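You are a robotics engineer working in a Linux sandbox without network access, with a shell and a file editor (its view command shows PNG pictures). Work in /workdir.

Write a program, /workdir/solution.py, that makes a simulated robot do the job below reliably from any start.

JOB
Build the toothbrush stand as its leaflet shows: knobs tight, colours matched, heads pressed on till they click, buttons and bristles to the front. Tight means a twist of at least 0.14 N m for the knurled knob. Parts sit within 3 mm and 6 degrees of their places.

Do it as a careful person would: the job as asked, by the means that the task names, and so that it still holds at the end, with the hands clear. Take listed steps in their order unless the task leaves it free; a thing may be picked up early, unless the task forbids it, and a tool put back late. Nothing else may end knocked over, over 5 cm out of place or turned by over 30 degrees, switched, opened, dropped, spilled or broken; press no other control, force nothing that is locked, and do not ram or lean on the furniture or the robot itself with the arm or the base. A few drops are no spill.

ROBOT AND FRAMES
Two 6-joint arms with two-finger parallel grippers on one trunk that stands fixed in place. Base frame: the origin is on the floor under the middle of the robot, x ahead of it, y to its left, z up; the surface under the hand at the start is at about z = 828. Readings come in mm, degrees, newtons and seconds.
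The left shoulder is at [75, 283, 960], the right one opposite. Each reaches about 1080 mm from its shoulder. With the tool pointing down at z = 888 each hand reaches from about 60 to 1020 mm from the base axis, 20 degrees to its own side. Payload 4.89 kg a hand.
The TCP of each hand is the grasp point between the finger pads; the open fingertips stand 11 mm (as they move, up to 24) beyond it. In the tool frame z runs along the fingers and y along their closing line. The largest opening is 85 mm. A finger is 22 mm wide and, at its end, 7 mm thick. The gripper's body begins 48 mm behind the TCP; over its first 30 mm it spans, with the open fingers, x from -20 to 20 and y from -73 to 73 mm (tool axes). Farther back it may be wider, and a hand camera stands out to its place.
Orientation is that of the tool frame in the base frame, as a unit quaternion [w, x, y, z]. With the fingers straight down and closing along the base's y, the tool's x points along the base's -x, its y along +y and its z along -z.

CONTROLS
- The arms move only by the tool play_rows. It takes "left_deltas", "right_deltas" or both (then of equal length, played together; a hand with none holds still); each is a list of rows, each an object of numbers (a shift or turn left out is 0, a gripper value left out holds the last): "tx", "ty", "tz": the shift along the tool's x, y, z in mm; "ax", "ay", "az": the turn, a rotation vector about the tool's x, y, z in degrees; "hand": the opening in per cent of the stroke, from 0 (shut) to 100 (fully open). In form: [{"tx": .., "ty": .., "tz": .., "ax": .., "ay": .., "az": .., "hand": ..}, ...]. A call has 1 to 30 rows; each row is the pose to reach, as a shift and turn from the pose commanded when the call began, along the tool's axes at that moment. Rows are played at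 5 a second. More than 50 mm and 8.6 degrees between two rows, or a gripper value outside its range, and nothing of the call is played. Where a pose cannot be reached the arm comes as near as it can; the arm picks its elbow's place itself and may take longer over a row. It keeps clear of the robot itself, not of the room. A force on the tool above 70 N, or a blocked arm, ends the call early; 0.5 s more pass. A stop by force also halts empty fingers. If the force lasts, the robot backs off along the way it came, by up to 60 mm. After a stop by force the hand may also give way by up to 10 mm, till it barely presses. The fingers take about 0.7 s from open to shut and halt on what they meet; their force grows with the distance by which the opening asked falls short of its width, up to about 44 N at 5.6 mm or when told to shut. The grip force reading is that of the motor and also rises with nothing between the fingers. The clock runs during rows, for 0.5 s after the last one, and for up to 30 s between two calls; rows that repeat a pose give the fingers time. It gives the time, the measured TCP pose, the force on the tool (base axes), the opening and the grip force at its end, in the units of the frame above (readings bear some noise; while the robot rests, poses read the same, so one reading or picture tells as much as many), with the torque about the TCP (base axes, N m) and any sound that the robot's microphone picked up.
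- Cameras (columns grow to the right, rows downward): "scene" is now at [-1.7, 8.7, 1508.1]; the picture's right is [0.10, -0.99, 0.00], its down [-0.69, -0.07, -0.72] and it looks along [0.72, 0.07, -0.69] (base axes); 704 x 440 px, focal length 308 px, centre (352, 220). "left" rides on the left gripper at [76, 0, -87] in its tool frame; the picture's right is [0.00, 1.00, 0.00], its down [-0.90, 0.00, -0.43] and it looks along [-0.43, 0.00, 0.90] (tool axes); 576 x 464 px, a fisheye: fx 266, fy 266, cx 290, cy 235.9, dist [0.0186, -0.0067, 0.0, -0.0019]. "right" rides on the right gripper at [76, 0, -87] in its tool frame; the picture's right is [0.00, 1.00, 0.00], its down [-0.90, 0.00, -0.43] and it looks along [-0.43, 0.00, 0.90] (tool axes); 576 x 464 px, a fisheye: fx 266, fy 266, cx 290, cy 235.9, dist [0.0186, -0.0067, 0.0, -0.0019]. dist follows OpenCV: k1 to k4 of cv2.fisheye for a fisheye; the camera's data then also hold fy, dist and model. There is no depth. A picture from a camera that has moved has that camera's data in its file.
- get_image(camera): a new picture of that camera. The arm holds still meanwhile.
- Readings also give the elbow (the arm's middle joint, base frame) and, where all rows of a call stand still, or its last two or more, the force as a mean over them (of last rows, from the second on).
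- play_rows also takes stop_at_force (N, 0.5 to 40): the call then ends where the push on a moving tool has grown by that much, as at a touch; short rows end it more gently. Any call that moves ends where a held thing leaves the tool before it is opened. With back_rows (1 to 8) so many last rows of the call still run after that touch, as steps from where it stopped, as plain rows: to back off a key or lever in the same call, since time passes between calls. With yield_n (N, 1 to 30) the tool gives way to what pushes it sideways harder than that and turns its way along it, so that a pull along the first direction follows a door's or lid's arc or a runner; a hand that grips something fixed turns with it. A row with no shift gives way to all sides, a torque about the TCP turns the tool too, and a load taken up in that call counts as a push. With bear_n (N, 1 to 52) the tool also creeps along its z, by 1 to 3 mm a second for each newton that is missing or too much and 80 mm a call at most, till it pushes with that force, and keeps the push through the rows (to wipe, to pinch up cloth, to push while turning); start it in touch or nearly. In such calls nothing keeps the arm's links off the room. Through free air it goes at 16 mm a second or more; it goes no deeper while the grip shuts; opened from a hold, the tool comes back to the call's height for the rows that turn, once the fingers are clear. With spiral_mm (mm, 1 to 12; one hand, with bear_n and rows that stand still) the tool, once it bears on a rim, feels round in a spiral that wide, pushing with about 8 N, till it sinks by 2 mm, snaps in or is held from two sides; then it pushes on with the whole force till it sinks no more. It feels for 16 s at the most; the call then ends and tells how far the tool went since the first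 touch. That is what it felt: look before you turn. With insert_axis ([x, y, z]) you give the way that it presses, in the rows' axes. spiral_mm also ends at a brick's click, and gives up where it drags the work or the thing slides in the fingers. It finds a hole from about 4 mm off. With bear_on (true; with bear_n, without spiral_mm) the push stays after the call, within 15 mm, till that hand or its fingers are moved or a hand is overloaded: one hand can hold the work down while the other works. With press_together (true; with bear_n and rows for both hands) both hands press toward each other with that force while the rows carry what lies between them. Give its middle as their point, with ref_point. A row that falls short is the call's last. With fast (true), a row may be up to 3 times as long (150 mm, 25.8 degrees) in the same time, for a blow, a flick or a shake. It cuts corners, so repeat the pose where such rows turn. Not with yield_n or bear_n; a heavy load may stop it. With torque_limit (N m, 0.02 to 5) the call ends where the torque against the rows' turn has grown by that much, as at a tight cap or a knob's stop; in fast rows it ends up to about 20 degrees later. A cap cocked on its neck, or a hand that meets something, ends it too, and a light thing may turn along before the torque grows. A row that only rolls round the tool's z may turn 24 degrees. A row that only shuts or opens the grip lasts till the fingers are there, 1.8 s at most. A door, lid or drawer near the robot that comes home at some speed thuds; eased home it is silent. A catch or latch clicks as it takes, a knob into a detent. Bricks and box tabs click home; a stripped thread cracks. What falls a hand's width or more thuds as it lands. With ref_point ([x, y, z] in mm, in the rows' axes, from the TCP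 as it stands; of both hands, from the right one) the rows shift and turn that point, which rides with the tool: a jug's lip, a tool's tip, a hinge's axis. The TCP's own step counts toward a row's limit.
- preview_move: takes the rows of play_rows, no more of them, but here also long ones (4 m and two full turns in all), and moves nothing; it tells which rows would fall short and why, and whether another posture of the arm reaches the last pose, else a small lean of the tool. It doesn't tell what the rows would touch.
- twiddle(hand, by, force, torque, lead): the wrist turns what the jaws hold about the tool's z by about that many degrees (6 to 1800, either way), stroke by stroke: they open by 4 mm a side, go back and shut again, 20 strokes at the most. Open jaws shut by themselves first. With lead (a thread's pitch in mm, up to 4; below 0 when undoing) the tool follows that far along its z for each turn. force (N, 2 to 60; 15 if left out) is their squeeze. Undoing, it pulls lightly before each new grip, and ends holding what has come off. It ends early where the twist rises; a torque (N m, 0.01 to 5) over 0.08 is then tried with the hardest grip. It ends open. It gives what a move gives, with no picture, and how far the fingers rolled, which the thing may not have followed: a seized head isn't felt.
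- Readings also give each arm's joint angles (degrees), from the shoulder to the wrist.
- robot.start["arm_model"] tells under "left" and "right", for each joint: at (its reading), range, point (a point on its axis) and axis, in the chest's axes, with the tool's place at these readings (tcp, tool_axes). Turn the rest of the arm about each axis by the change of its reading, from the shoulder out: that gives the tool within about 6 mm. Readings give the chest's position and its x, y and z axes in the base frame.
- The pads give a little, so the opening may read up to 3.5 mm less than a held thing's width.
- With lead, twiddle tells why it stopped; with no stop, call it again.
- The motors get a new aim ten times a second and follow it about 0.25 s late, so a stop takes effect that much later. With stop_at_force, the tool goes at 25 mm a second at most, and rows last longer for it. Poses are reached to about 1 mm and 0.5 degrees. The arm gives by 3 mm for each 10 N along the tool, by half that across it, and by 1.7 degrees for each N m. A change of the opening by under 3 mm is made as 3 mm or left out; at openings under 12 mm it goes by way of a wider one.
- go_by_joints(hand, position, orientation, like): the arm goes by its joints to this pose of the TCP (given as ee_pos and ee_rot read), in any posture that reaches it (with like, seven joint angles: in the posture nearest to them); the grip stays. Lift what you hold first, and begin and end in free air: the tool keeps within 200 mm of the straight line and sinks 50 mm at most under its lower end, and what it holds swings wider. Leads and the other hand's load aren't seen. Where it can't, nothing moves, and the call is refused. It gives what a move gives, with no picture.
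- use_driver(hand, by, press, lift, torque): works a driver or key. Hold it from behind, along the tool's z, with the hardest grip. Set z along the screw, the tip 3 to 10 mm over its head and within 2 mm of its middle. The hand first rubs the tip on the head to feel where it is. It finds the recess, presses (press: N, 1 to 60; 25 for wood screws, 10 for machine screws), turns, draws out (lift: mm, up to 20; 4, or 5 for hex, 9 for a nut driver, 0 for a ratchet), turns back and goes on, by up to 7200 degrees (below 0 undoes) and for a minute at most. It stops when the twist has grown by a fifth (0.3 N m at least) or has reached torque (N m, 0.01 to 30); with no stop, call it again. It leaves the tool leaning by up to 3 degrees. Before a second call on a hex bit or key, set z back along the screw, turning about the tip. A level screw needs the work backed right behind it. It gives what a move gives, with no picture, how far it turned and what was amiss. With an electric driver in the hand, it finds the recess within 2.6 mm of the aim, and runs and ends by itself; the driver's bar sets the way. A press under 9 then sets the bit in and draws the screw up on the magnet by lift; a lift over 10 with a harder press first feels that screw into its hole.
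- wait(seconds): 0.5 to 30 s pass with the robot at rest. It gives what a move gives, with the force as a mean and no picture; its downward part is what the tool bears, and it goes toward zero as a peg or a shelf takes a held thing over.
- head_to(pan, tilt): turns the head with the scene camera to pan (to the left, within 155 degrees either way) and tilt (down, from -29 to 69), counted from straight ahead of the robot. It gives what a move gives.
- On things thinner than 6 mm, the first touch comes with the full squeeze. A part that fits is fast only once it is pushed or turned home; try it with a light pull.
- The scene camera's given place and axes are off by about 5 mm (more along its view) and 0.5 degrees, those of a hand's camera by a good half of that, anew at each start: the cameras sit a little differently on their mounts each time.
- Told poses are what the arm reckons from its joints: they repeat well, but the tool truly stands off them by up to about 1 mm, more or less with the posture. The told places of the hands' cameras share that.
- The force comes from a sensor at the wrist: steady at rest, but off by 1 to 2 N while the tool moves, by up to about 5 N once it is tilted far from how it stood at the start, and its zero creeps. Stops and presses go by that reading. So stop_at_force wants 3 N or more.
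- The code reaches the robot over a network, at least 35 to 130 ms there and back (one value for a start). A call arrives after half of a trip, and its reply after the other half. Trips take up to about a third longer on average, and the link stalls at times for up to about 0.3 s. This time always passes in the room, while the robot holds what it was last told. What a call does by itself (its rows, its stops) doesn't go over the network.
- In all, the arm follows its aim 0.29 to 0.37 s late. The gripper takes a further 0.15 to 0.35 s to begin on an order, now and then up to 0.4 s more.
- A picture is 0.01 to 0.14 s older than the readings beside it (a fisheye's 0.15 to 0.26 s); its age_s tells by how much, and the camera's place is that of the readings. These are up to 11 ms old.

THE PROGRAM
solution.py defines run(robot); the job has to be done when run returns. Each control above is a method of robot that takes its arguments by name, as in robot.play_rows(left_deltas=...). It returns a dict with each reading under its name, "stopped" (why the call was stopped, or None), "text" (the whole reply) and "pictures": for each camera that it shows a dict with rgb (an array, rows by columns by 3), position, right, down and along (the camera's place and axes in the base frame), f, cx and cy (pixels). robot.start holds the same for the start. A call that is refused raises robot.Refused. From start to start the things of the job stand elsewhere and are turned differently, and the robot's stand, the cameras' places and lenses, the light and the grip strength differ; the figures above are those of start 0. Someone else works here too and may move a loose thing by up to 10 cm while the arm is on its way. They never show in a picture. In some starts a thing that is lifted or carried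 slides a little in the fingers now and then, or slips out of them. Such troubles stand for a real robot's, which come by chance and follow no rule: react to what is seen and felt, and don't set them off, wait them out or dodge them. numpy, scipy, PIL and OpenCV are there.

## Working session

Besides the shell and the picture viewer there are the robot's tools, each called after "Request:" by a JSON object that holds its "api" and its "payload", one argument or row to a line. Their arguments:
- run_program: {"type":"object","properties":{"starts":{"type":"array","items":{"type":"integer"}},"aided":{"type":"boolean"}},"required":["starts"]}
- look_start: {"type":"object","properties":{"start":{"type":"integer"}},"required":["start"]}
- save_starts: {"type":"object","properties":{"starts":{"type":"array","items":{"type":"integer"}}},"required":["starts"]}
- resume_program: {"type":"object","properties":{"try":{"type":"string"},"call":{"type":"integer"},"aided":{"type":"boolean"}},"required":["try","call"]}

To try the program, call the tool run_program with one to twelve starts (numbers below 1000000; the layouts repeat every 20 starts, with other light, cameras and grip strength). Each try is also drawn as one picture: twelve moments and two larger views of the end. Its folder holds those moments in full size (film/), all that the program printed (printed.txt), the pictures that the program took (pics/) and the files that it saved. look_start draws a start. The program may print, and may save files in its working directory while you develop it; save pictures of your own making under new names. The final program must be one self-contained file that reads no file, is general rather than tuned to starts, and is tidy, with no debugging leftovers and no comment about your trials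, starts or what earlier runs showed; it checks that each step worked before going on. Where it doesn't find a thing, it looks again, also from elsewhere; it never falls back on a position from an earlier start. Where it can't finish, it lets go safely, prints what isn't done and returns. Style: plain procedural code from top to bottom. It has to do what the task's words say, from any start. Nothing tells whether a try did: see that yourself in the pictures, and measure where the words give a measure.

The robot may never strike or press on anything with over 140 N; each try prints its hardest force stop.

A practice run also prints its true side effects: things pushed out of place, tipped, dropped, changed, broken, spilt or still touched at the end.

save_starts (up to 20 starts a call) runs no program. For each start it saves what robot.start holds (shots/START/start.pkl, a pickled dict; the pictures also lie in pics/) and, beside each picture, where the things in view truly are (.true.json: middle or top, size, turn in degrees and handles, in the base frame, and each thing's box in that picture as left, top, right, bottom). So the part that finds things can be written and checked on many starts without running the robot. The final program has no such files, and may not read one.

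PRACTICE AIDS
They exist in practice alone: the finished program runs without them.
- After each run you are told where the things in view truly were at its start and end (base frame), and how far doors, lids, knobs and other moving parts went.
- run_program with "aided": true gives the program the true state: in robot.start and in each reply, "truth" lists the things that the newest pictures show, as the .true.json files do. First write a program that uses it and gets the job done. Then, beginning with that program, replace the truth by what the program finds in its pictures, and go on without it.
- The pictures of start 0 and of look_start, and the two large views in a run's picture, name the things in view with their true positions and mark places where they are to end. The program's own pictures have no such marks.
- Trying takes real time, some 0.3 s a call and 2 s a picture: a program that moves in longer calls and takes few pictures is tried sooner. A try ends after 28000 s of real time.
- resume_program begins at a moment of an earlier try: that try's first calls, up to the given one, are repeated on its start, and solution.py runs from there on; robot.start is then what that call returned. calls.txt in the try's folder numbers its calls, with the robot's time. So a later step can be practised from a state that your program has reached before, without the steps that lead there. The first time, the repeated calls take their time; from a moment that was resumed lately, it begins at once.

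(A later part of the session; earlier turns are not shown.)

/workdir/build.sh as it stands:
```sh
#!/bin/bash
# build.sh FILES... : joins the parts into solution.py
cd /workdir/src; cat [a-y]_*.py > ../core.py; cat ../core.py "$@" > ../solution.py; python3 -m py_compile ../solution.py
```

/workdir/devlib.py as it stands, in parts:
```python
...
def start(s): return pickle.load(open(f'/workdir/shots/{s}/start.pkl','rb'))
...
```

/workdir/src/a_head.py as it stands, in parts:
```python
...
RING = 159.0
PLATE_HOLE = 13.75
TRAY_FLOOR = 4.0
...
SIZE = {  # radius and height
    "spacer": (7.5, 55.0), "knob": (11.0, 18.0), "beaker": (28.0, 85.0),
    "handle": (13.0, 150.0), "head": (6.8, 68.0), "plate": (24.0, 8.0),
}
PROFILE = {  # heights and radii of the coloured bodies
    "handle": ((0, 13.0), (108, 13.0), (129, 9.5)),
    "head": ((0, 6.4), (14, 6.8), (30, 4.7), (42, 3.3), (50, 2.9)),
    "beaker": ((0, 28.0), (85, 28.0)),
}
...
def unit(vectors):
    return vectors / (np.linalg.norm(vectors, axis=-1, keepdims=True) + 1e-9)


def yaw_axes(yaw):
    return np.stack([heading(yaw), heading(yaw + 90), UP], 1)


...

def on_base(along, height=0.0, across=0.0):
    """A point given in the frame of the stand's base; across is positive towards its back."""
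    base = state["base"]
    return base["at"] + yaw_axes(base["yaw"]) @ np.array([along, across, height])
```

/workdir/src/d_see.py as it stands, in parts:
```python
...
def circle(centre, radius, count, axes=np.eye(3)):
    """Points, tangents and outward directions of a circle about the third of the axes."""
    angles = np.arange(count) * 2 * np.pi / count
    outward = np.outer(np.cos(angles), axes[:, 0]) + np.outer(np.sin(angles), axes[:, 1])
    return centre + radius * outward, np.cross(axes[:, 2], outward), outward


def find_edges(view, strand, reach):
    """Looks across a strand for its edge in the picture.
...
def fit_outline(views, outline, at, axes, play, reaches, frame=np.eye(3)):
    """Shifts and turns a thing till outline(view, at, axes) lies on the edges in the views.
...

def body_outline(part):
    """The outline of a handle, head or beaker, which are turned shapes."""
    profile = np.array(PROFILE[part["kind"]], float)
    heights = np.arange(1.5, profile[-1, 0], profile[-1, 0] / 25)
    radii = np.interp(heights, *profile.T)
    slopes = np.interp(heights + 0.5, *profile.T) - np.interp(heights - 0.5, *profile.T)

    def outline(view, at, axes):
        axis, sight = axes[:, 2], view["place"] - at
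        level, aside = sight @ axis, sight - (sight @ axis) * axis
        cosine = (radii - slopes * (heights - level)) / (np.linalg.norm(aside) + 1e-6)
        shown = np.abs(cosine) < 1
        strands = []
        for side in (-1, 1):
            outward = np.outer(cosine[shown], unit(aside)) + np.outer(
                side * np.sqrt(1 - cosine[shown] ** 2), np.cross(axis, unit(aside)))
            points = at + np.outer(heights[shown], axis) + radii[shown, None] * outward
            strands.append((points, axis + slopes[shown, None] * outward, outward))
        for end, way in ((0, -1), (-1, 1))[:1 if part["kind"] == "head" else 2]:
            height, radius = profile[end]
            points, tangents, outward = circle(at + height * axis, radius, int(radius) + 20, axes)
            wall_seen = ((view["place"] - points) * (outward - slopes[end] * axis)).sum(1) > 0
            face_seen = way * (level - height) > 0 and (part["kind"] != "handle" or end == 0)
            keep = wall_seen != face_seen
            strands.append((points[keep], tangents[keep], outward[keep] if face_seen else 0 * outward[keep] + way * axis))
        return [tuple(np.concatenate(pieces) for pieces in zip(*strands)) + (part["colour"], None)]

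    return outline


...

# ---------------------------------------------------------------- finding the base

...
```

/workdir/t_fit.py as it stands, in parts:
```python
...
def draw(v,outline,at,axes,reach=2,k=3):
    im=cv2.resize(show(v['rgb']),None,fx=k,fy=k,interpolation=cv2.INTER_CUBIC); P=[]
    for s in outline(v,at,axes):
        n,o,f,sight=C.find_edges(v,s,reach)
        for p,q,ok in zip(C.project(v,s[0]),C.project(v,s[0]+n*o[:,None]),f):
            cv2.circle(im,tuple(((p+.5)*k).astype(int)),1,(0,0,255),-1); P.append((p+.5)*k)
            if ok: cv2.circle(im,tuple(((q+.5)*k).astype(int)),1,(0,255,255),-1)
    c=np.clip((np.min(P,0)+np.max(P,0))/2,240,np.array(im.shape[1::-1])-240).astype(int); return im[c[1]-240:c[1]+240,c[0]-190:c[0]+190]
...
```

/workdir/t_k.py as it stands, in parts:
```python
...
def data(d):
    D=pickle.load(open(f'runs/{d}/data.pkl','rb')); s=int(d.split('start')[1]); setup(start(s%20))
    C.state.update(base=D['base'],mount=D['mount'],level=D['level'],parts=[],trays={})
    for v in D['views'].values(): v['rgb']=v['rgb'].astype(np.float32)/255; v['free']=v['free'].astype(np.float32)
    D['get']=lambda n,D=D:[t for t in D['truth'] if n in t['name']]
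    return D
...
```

View /workdir/v/a.png

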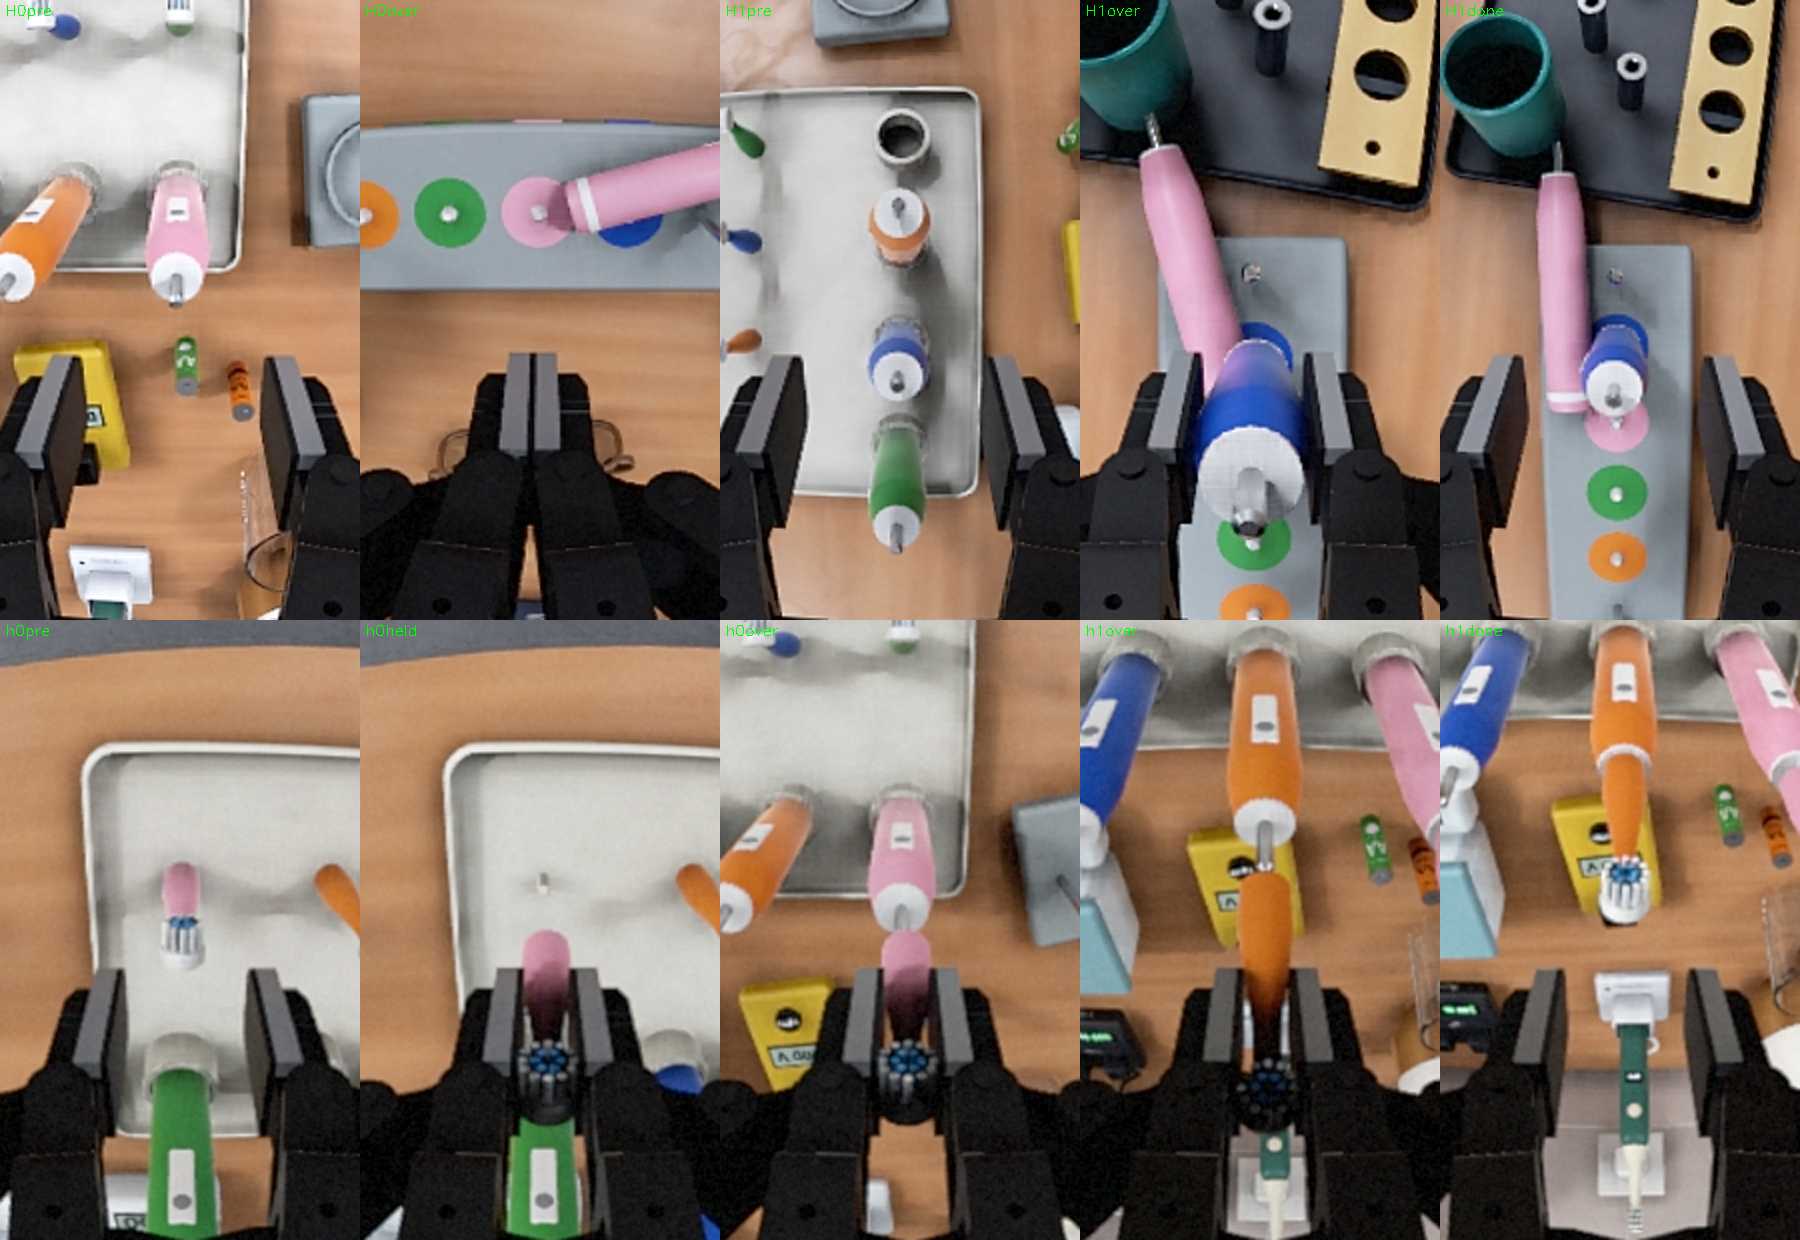

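```bash
cd /workdir && python3 - <<'E'
s=open('src/d_see.py').read()
a=s.index('def body_outline'); b=s.index('# ---------------------------------------------------------------- finding the base')
new='''def limbs(view, at, axes, profile, lowest):
    """The two edges along which a turned shape bends out of sight."""
    profile, axis, sight = np.array(profile, float), axes[:, 2], view["place"] - at
    heights = np.linspace(lowest + 2, profile[-1, 0] - 2, 20)
    radii = np.interp(heights, *profile.T)
    slopes = np.interp(heights + 0.5, *profile.T) - np.interp(heights - 0.5, *profile.T)
    aside = sight - (sight @ axis) * axis
    cosine = (radii - slopes * (heights - sight @ axis)) / (np.linalg.norm(aside) + 1e-6)
    shown = np.tile(np.abs(cosine) < 1, 2)
    heights, radii, slopes, cosine = (np.tile(row, 2)[shown, None] for row in (heights, radii, slopes, cosine))
    sides = np.repeat([-1, 1], 20)[shown, None]
    outward = cosine * unit(aside) + sides * np.sqrt(1 - cosine ** 2) * np.cross(axis, unit(aside))
    return at + heights * axis + radii * outward, axis + slopes * outward, outward


def arc(view, at, axes, height, radius, near, way=0):
    """The near or the far part of a circle round a turned shape; outward is along its axis if way is given."""
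    points, tangents, outward = circle(at + height * axes[:, 2], radius, 36, axes)
    keep = (((view["place"] - points) * outward).sum(1) > 0) == near
    return points[keep], tangents[keep], (0 * outward + way * axes[:, 2] if way else outward)[keep]


def outline_of(part):
    """The function that gives a part's outline as seen in a view."""
    kind, colour = part["kind"], part.get("colour")
    radius, height = SIZE[kind]

    def outline(view, at, axes):
        seen = view, at, axes
        if kind == "spacer":
            points, tangents, outward = circle(at + height * axes[:, 2], 4.3, 16, axes)
            return [circle(at + height * axes[:, 2], 7.9, 32, axes) + ("grey", None),
                    (points, tangents, -outward, "grey", None)]
        if kind == "knob":
            return [arc(*seen, height, 9.1, False) + ("grey", None)]
        whole = kind != "handle" or part.get("held") or not upright(part)
        strands = [limbs(*seen, PROFILE[kind], 0 if whole else 66) + (colour, None)]
        if kind == "beaker":
            strands += [arc(*seen, height, radius, False) + (colour, None), arc(*seen, 0, radius, True, -1) + (colour, None)]
        if kind == "head":
            strands.append(arc(*seen, 1.5, 6.2, True, -1) + (colour, None))
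        if kind == "handle":
            strands.append(arc(*seen, 127.5, 9.6, True, 1) + (colour, "white"))
            if not part.get("topped"):
                strands.append(arc(*seen, 130, 9.2, False) + ("white", None))
            if whole:
                strands.append(arc(*seen, 10, radius, True, -1) + (colour, "white"))
        return strands

    return plate_outline if kind == "plate" else outline


'''
open('src/d_see.py','w').write(s[:a]+new+s[b:])
s=open('src/a_head.py').read()
s=s.replace('PLATE_HOLE = 13.75','PLATE_HOLE = 14.2')
s=s.replace('''def on_base(''','''def upright(part):
    return part["axes"][2, 2] > 0.95


def on_base(''')
open('src/a_head.py','w').write(s)
E
./build.sh z_none.py; cat > t_fit2.py <<'E'
from t_fit import *
from collections import defaultdict
kinds=sys.argv[2].split(','); R=defaultdict(list); ims=[]
for d in sys.argv[1].split(','):
    D=data(d)
    for n,v in D['views'].items():
        e=[e for e in('pre','shut','held','over','done') if n.endswith(e)]
        if not e: continue
        ps=[p for p in map(tpart,v['truth']) if p]
        tcp=v['tool'][0]; p=min(ps,key=lambda p:np.linalg.norm((p['at']+C.UP*C.SIZE[p['kind']][1]*.7-tcp)*[1,1,.05]))
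        if p['kind'] not in kinds: continue
        p['axes']=C.yaw_axes(p['yaw']); p['held']=e[0] in('held','over'); o=C.outline_of(p)
        at,A,sh,cnt=C.fit_outline([v],o,p['at']+[1.5,-1.5,0],p['axes'],(10,10,0,0,0,0),(5,3,1.5))
        off=[]
        for s in o(v,at,A):
            if len(s[0]):
                nn,f,ok,sg=C.find_edges(v,s,1.5); off.append(f"{np.median(f[ok]) if ok.any() else 9:.2f}({ok.sum()}/{sg.sum()})")
            else: off.append('-')
        X=v['tool'][1]; fw=C.unit(-X[:,0]*[1,1,0]); er=at-p['at']
        print(d[-2:],n,p['colour'],f"away {er@fw:.1f} side {er@X[:,1]:.1f} sh {sh:.2f}",*off)
        im=draw(v,o,at,A); cv2.putText(im,n,(5,15),0,.5,(0,255,0),1); ims.append(im)
ims=ims[::max(1,len(ims)//10)][:10]
while len(ims)%5: ims.append(ims[0]*0)
cv2.imwrite('v/a.png',np.vstack([np.hstack(ims[i:i+5]) for i in range(0,len(ims),5)]))
E
python3 t_fit2.py 008_start0,009_start12,010_start12,009_start18,010_start18 handle; python3 t_fit2.py 008_start0,010_start12,010_start18 head
```

```text
12 H0pre pink away 1.5 side 0.1 sh 0.91 0.27(34/40) 0.17(17/17) -0.13(19/19)
12 H0shut pink away 3.4 side -0.3 sh 0.29 0.54(10/14) 0.00(7/17) 9.00(0/19)
12 H0held pink away 1.6 side 0.5 sh 0.47 0.22(26/28) 0.22(8/17) 9.00(0/19) 0.70(16/16)
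12 H1pre blue away 0.5 side 0.7 sh 0.67 -0.26(26/40) -0.05(13/14) 0.09(12/22)
12 H1shut blue away 0.7 side 1.6 sh 0.48 -0.07(10/12) 0.05(12/12) 0.08(11/19)
12 H1held blue away 0.5 side 1.1 sh 0.32 0.64(10/26) 0.11(14/14) -0.03(14/19) 9.00(0/14)
12 H1over blue away 1.2 side 0.8 sh 0.37 0.50(15/27) 0.11(13/13) 0.02(10/19) 1.43(2/13)
12 H1done blue away 0.5 side 0.7 sh 0.64 0.53(26/40) 0.14(12/14) 0.00(17/21)
12 H2pre green away 0.5 side 1.4 sh 0.62 -0.53(29/40) 0.12(14/17) -0.09(18/19)
12 H2shut green away 2.1 side 1.0 sh 0.60 -0.06(8/12) 0.19(10/17) -0.26(13/19)
12 H2held green away 2.9 side 0.7 sh 0.35 -0.49(19/26) 0.02(10/17) -0.13(6/19) 1.43(10/16)
12 H2over green away 2.0 side 0.4 sh 0.35 -0.64(23/26) -0.02(9/17) 0.01(4/19) 1.25(10/16)
12 H2done green away 1.7 side 0.4 sh 0.59 -0.44(30/40) 0.07(13/17) -0.17(12/19)
12 D2pre pink away 1.6 side 0.2 sh 0.88 0.24(34/40) 0.16(17/17) -0.08(19/19)
12 D2shut pink away 3.1 side -0.7 sh 0.30 0.28(12/14) 0.11(7/17) 9.00(0/19)
12 D2held pink away 2.3 side 0.5 sh 0.43 0.31(25/27) 0.28(8/17) 9.00(0/19) 0.71(16/16)
12 D3pre orange away 1.6 side -0.1 sh 0.67 -0.23(21/40) 0.09(13/17) -0.05(19/19)
12 D3shut orange away 2.9 side -0.6 sh 0.35 -0.17(10/13) -0.06(8/17) 0.93(4/19)
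12 D3held orange away 2.4 side -0.6 sh 0.18 -0.26(10/26) -0.02(8/17) 1.58(1/19) 9.00(0/16)
12 D0pre pink away 1.2 side -0.9 sh 0.65 0.03(24/40) 0.09(17/17)
12 D0shut pink away 1.0 side -0.6 sh 0.70 -0.06(20/29) 0.03(17/17)
12 D0held pink away 1.1 side 0.1 sh 0.57 0.14(16/31) -0.01(17/17)
12 D1pre blue away 1.4 side -0.5 sh 0.75 0.11(33/40) 0.13(17/17)
12 D1shut blue away 1.3 side -0.1 sh 0.55 0.08(12/30) 0.13(17/17)
12 D1held blue away 1.4 side -0.1 sh 0.57 0.23(10/29) 0.11(17/17)
12 C0pre orange away 1.2 side -0.3 sh 0.67 -0.13(22/40) 0.08(17/17)
12 C0shut orange away 1.1 side -0.3 sh 0.67 -0.09(16/29) 0.08(17/17)
12 C0held orange away 0.6 side 0.2 sh 0.62 0.24(10/28) 0.08(17/17)
12 C1pre green away 1.7 side -0.5 sh 0.72 0.12(24/40) 0.15(17/17)
12 C1shut green away 1.7 side 0.3 sh 0.57 -0.07(10/29) 0.11(17/17)
12 C1held green away 1.3 side 0.7 sh 0.61 0.28(11/28) 0.15(17/17)
18 h0pre pink away 0.7 side 0.7 sh 0.67 0.50(30/40) 0.01(17/17)
18 h0shut pink away 0.5 side -0.3 sh 0.62 0.26(13/28) 0.03(17/17)
18 h0held pink away 0.1 side 0.5 sh 0.61 0.28(16/29) 0.06(17/17)
18 h0over pink away 0.0 side -0.4 sh 0.53 0.51(16/30) 0.14(17/17)
18 h0done pink away -0.6 side 0.3 sh 0.42 0.76(31/40) 0.71(17/17)
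18 h1pre orange away 0.5 side 0.1 sh 0.96 0.16(38/40) 0.13(17/17)
18 h1shut orange away -0.3 side 0.3 sh 0.86 0.26(34/39) 0.02(17/17)
18 h1held orange away 0.3 side 0.3 sh 0.80 0.34(30/37) 0.03(17/17)
18 h1over orange away -0.8 side 0.6 sh 0.69 0.27(29/37) 0.07(17/17)
18 h1done orange away 0.6 side 0.4 sh 0.79 0.39(34/40) 0.09(17/17)
18 h2pre blue away 0.3 side 0.2 sh 0.96 0.23(40/40) 0.08(17/17)
18 h2shut blue away -0.2 side 0.2 sh 0.85 0.18(29/38) 0.08(17/17)
18 h2held blue away -0.3 side 0.7 sh 0.75 0.31(26/38) 0.06(17/17)
18 h2over blue away -0.3 side -0.1 sh 0.63 0.47(30/40) 0.12(17/17)
18 h2done blue away 0.0 side -0.2 sh 0.84 0.43(40/40) 0.29(17/17)
```

```bash
cd /workdir && cut -c1-200 runs/010_start8/out.txt | grep -v "^    [SPK]" | sed -n 1,75p; ls runs/007_start8/pics | head -8; cat runs/007_start8/pics/$(ls runs/007_start8/pics | grep json | sed -n 5p)
```

```text
down: t=9.1 [593.1, 427.8, 879.4, 89.8, -0.0] F=[0.6, 0.5, 0.2] M=[-0.07, 0.09, 0.0] op=35.1 g=0.1
shut: t=11.0 [593.1, 427.8, 879.5, 90.4, 0.0] F=[0.2, 0.2, 0.8] M=[-0.01, 0.05, 0.0] op=15.7 g=51.2
up: t=13.4 [593.3, 427.8, 988.1, 89.8, 0.1] F=[-0.5, 0.5, -0.5] M=[-0.07, -0.07, 0.0] op=15.7 g=51.5
      settle [ 0.23 -0.33 -3.81 -0.11 -0.11] [ 0.23 -0.43 -0.51 -0.11 -0.11]
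      settle [ 0.23 -0.43 -0.51 -0.11 -0.11] [ 0.23  0.57 -0.21  0.46 -0.11]
      settle [ 0.23  0.57 -0.21  0.46 -0.11] [-0.57 -0.63 -0.21 -0.11  0.34]
over: t=21.3 [651.2, 131.4, 976.2, 0.1, -0.3] F=[0.2, 0.4, -0.7] M=[-0.05, 0.04, 0.0] op=15.7 g=52.1
try: t=22.9 [651.4, 130.9, 961.8, 0.1, -0.3] F=[0.3, 0.1, 0.1] M=[-0.04, 0.02, -0.02] op=15.7 g=51.8
home: t=24.8 [650.8, 130.6, 897.1, 0.1, -0.5] F=[1.9, -0.3, 1.3] M=[-0.02, -0.01, 0.0] op=15.1 g=52.1
down: t=33.5 [586.5, 297.9, 879.1, 0.1, 0.2] F=[-0.3, 0.0, 0.1] M=[0.0, -0.04, 0.01] op=34.8 g=0.0
shut: t=35.4 [586.5, 297.9, 879.1, 0.1, 0.2] F=[-0.2, 0.5, 0.2] M=[-0.05, -0.04, 0.0] op=15.9 g=51.6
up: t=37.8 [585.4, 297.7, 988.9, 0.1, -0.0] F=[0.1, 0.2, -0.3] M=[-0.05, 0.02, 0.01] op=15.9 g=51.7
      settle [ 1.73  0.43 -4.91  0.34  0.46] [ 0.23  0.73 -0.31 -0.11 -0.11]
      settle [ 0.23  0.73 -0.31 -0.11 -0.11] [ 0.33 -0.27 -0.01 -0.11 -0.11]
      settle [ 0.33 -0.27 -0.01 -0.11 -0.11] [-0.67 -0.47 -0.01 -0.11 -0.11]
over: t=45.1 [661.7, -80.5, 976.0, 0.1, 0.1] F=[0.2, 0.4, -0.4] M=[-0.04, 0.03, 0.0] op=15.9 g=51.5
try: t=46.8 [661.6, -80.8, 962.2, 0.1, 0.1] F=[0.1, 0.3, -0.1] M=[-0.07, -0.04, 0.01] op=15.9 g=51.3
home: t=48.7 [661.9, -81.0, 897.1, 0.1, 0.0] F=[2.6, -0.6, 3.7] M=[0.02, 0.02, 0.01] op=15.9 g=51.4
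down: t=59.5 [730.2, 320.0, 867.7, 95.1, -0.4] F=[0.1, -0.1, -0.4] M=[0.01, 0.02, 0.01] op=66.4 g=0.0
shut: t=61.3 [730.2, 320.0, 867.9, 95.1, -0.4] F=[-0.1, -0.1, -0.3] M=[-0.01, -0.01, 0.01] op=48.1 g=51.4
up: t=63.8 [730.2, 320.6, 978.9, 95.1, 0.1] F=[-0.4, 0.6, -0.6] M=[-0.09, -0.04, -0.01] op=48.1 g=51.2
in hand [ -0.28  -0.37 -13.89] -0.02 -0.004 0.925
      settle [ 0.91  0.07 -5.67  0.08 -0.08] [-0.29  0.17 -0.37  0.08 -0.08]
      settle [-0.29  0.17 -0.37  0.08 -0.08] [-0.29  0.17  0.03  0.08 -0.08]
      settle [-0.29  0.17  0.03  0.08 -0.08] [ 0.81 -0.23  0.33  0.08  0.41]
      settle [ 0.81 -0.23  0.33  0.08  0.41] [-0.49  0.37 -0.17  0.08 -0.08]
over: t=72.4 [656.6, 24.9, 951.6, 92.8, 0.1] F=[0.1, 0.1, 0.0] M=[-0.01, 0.01, 0.02] op=48.1 g=51.2
[656.10535176  25.26839945 947.42852792  92.8333376    0.        ]
try: t=74.2 [656.9, 24.9, 941.6, 92.8, 0.1] F=[-0.5, 0.2, 0.0] M=[-0.04, -0.06, 0.0] op=48.1 g=51.0
home: t=76.1 [656.9, 25.0, 926.8, 92.8, 0.1] F=[0.2, 0.0, 0.9] M=[0.03, 0.03, 0.0] op=48.1 g=51.5
     ["stopped in row 5 (left hand): the force on the tool changed by as much as was asked; the commanded pose now lies on the row's line, as far along as the tool got"]
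down: t=86.4 [608.1, 340.2, 858.9, -0.0, 0.1] F=[-0.1, 0.2, -0.2] M=[-0.05, -0.02, 0.01] op=40.0 g=0.0
shut: t=88.3 [608.1, 340.2, 858.8, 0.0, 0.0] F=[0.0, 0.0, -0.1] M=[-0.02, 0.0, 0.0] op=21.6 g=51.8
up: t=90.7 [608.6, 340.4, 969.2, 0.0, 0.1] F=[-0.3, 0.2, -1.4] M=[-0.05, -0.03, -0.03] op=21.6 g=51.7
      settle [ 0.33  0.47 -3.41  0.03  0.26] [ 0.23  0.27 -0.21  0.13 -0.12]
      settle [ 0.23  0.27 -0.21  0.13 -0.12] [-0.57 -0.83 -0.41  0.18 -0.07]
      settle [-0.57 -0.83 -0.41  0.18 -0.07] [ 0.33  0.87  1.09 -0.33 -0.12]
over: t=100.2 [650.3, 129.9, 954.9, 135.3, 0.1] F=[0.0, 0.5, -0.3] M=[-0.07, 0.0, 0.0] op=21.6 g=51.5
try: t=101.9 [650.7, 129.9, 949.8, 135.3, 0.1] F=[0.6, 0.5, -0.5] M=[-0.08, 0.07, 0.01] op=21.6 g=51.3
     ["stopped in row 5 (left hand): the force on the tool changed by as much as was asked; the commanded pose now lies on the row's line, as far along as the tool got"]
grip: t=103.9 [651.0, 130.4, 949.9, 135.4, 0.2] F=[3.4, -0.2, -0.6] M=[-0.01, -0.06, 0.01] op=21.6 g=18.0
stroke 0: t=107.4 [649.8, 130.1, 949.4, -165.1, -0.1] F=[-2.8, -0.2, -0.7] M=[0.02, 0.05, 0.02] op=21.6 g=18.0
open: t=109.0 [650.9, 130.0, 950.2, -164.8, 0.1] F=[0.9, 0.1, -0.2] M=[-0.01, 0.16, 0.0] op=30.8 g=0.1
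000_left.json
000_left.png
000_right.json
000_right.png
000_scene.json
000_scene.png
004_left.json
004_left.png
{"position": [476.8, 26.4, 1015.6], "right": [0.0028, 1.0, 0.0022], "down": [0.5953, -0.0035, 0.8036], "along": [0.8036, -0.0009, -0.5953], "f": 266.0, "cx": 290.0, "cy": 235.9, "fy": 266.0, "dist": [0.0186, -0.0067, 0.0, -0.0019], "model": "fisheye", "age_s": 0.217}
```

```bash
cd /workdir && cut -c1-170 runs/010_start18/out.txt | sed -n 1,48p; python3 -c "
from devlib import start
s=start(0); print([ (j.get('range')) for j in s['arm_model']['left']] if isinstance(s['arm_model']['left'],list) else s['arm_model']['left']['range'], s['arm_model']['right']['range'])"
```

```text
    side0 green brush head ([620.0, -246.0, 866.0], -93.0, 0)
    side1 green brush head ([620.0, -246.0, 866.0], -93.0, 0)
    h0pre pink brush head ([609.0, -432.0, 866.0], -93.0, 0)
down: t=18.4 [608.9, -432.4, 883.8, -3.1, -0.2] F=[0.1, 0.7, 0.0] M=[-0.09, 0.01, 0.01] op=30.0 g=0.1
shut: t=20.3 [608.8, -432.4, 883.8, -3.1, -0.2] F=[0.1, 0.2, 0.1] M=[-0.03, 0.02, 0.0] op=12.7 g=44.5
    h0shut pink brush head ([609.0, -432.0, 866.0], -93.0, 0)
up: t=22.4 [608.8, -432.2, 943.9, -3.1, 0.1] F=[-0.5, -0.5, -0.8] M=[0.08, -0.1, -0.01] op=12.7 g=44.8
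    h0held pink brush head ([609.0, -432.0, 926.0], -93.0, 1)
over: t=25.8 [716.8, -250.6, 1037.7, -3.1, -0.1] F=[-0.7, -0.8, -0.3] M=[0.1, -0.11, -0.02] op=12.7 g=44.5
    h0over pink brush head ([717.0, -250.0, 1020.0], -93.0, 0)
try: t=27.4 [717.1, -250.8, 1026.6, -3.1, -0.1] F=[-0.5, 0.2, -0.8] M=[-0.03, -0.11, 0.0] op=12.7 g=44.7
     ["stopped in row 4 (right hand): the force on the tool changed by as much as was asked; the commanded pose now lies on the row's line, as far along as the tool got"]
    h0try pink brush head ([717.0, -251.0, 1009.0], -93.0, 0)
bear30: t=28.8 [716.9, -250.9, 1019.1, -3.1, -0.4] F=[-1.6, -0.2, 14.2] M=[-0.04, -0.07, -0.02] op=12.7 g=43.8
    h0bear pink brush head ([717.0, -251.0, 1002.0], -93.0, 0)
bear45: t=30.3 [716.9, -250.7, 1013.6, -3.1, -0.7] F=[-3.9, -1.3, 34.5] M=[0.01, 0.01, 0.01] op=12.7 g=44.4
     ['heard: snap']
['stopped', 'text', 'time', 'left_ee_pos', 'left_ee_rot', 'left_contact_force', 'left_mean force', 'left_ft_torque', 'left_opening', 'left_gripper_force', 'left_joint ang
    h0pushed pink brush head ([717.0, -251.0, 996.0], -93.0, 0)
relief: t=31.9 [717.2, -250.8, 1013.7, -3.1, -0.4] F=[-1.6, -0.7, 7.0] M=[0.02, -0.09, 0.01] op=12.7 g=44.5
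open: t=34.1 [717.3, -250.9, 1013.7, -3.1, -0.2] F=[-0.9, -0.4, -0.1] M=[0.05, -0.15, 0.01] op=30.5 g=0.1
    h0done pink brush head ([716.0, -252.0, 996.0], -93.0, 0)
    h1pre orange brush head ([613.0, -370.0, 866.0], -93.0, 0)
down: t=40.6 [613.5, -369.7, 883.1, -2.8, -24.8] F=[-0.1, -0.7, 0.0] M=[0.03, -0.07, 0.02] op=30.5 g=0.1
shut: t=42.5 [613.5, -369.7, 883.1, -2.8, -24.8] F=[0.3, -0.6, -0.1] M=[0.04, -0.04, 0.02] op=12.7 g=45.0
    h1shut orange brush head ([613.0, -370.0, 866.0], -93.0, 0)
up: t=44.5 [612.7, -369.9, 944.0, -3.3, -24.8] F=[-0.7, -0.7, 0.5] M=[0.06, -0.11, 0.03] op=12.7 g=44.5
    h1held orange brush head ([612.0, -370.0, 927.0], -94.0, 0)
over: t=47.4 [712.6, -313.8, 1038.8, -2.8, -25.0] F=[-0.1, -0.7, 0.2] M=[0.09, -0.04, 0.04] op=12.7 g=44.4
    h1over orange brush head ([712.0, -314.0, 1022.0], -93.0, 0)
try: t=49.0 [712.8, -313.8, 1025.5, -2.8, -25.0] F=[0.3, -1.3, -0.8] M=[0.12, 0.01, 0.07] op=12.7 g=45.2
     ["stopped in row 5 (right hand): the force on the tool changed by as much as was asked; the commanded pose now lies on the row's line, as far along as the tool got"]
    h1try orange brush head ([712.0, -314.0, 1008.0], -93.0, 0)
push: t=50.7 [713.2, -313.7, 1020.0, -2.8, -25.2] F=[-1.0, -1.0, 10.0] M=[0.08, 0.03, 0.04] op=12.7 g=45.0
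     ['heard: pop']
push: t=52.0 [713.0, -313.3, 1019.0, -2.7, -25.4] F=[-1.9, -1.2, 16.8] M=[0.09, 0.0, 0.05] op=12.7 g=44.2
push: t=53.4 [713.1, -313.5, 1017.9, -2.7, -25.5] F=[-2.7, -1.2, 22.8] M=[0.08, -0.01, 0.04] op=12.7 g=44.1
push: t=54.7 [712.8, -313.2, 1013.0, -2.7, -25.5] F=[-2.1, -1.0, 24.6] M=[0.02, 0.22, 0.02] op=12.7 g=45.0
     ['heard: snap']
['stopped', 'text', 'time', 'left_ee_pos', 'left_ee_rot', 'left_contact_force', 'left_ft_torque', 'left_opening', 'left_gripper_force', 'left_joint angles', 'left_elbow',
    h1pushed orange brush head ([713.0, -313.0, 996.0], -93.0, 1)
relief: t=56.2 [713.3, -313.3, 1013.1, -2.8, -25.2] F=[-0.3, -0.7, 6.0] M=[0.03, 0.08, 0.02] op=12.7 g=44.6
open: t=58.3 [713.3, -313.4, 1013.1, -2.8, -25.1] F=[0.4, -0.4, 0.9] M=[0.03, 0.07, 0.02] op=30.5 g=0.1
    h1done orange brush head ([712.0, -314.0, 996.0], -93.0, 1)
    h2pre blue brush head ([617.0, -308.0, 866.0], -93.0, 0)
down: t=64.4 [617.0, -308.3, 888.1, -3.2, -14.8] F=[-0.5, -1.2, 0.0] M=[0.15, -0.13, 0.03] op=30.5 g=0.1
shut: t=66.2 [617.0, -308.3, 888.1, -3.2, -14.8] F=[-0.6, -1.2, 0.2] M=[0.15, -0.13, 0.02] op=12.7 g=44.2
    h2shut blue brush head ([617.0, -308.0, 866.0], -93.0, 0)
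[[-170.0, 170.0], [-95.0, 112.0], [0.0, 0.0], [2.0, 164.0], [-66.0, 273.0], [-170.0, 170.0], [-175.0, 175.0]] [[-170.0, 170.0], [-95.0, 112.0], [0.0, 0.0], [2.0, 164.0], [-66.0, 273.0], [-170.0, 170.0], [-175.0, 175.0]]
```

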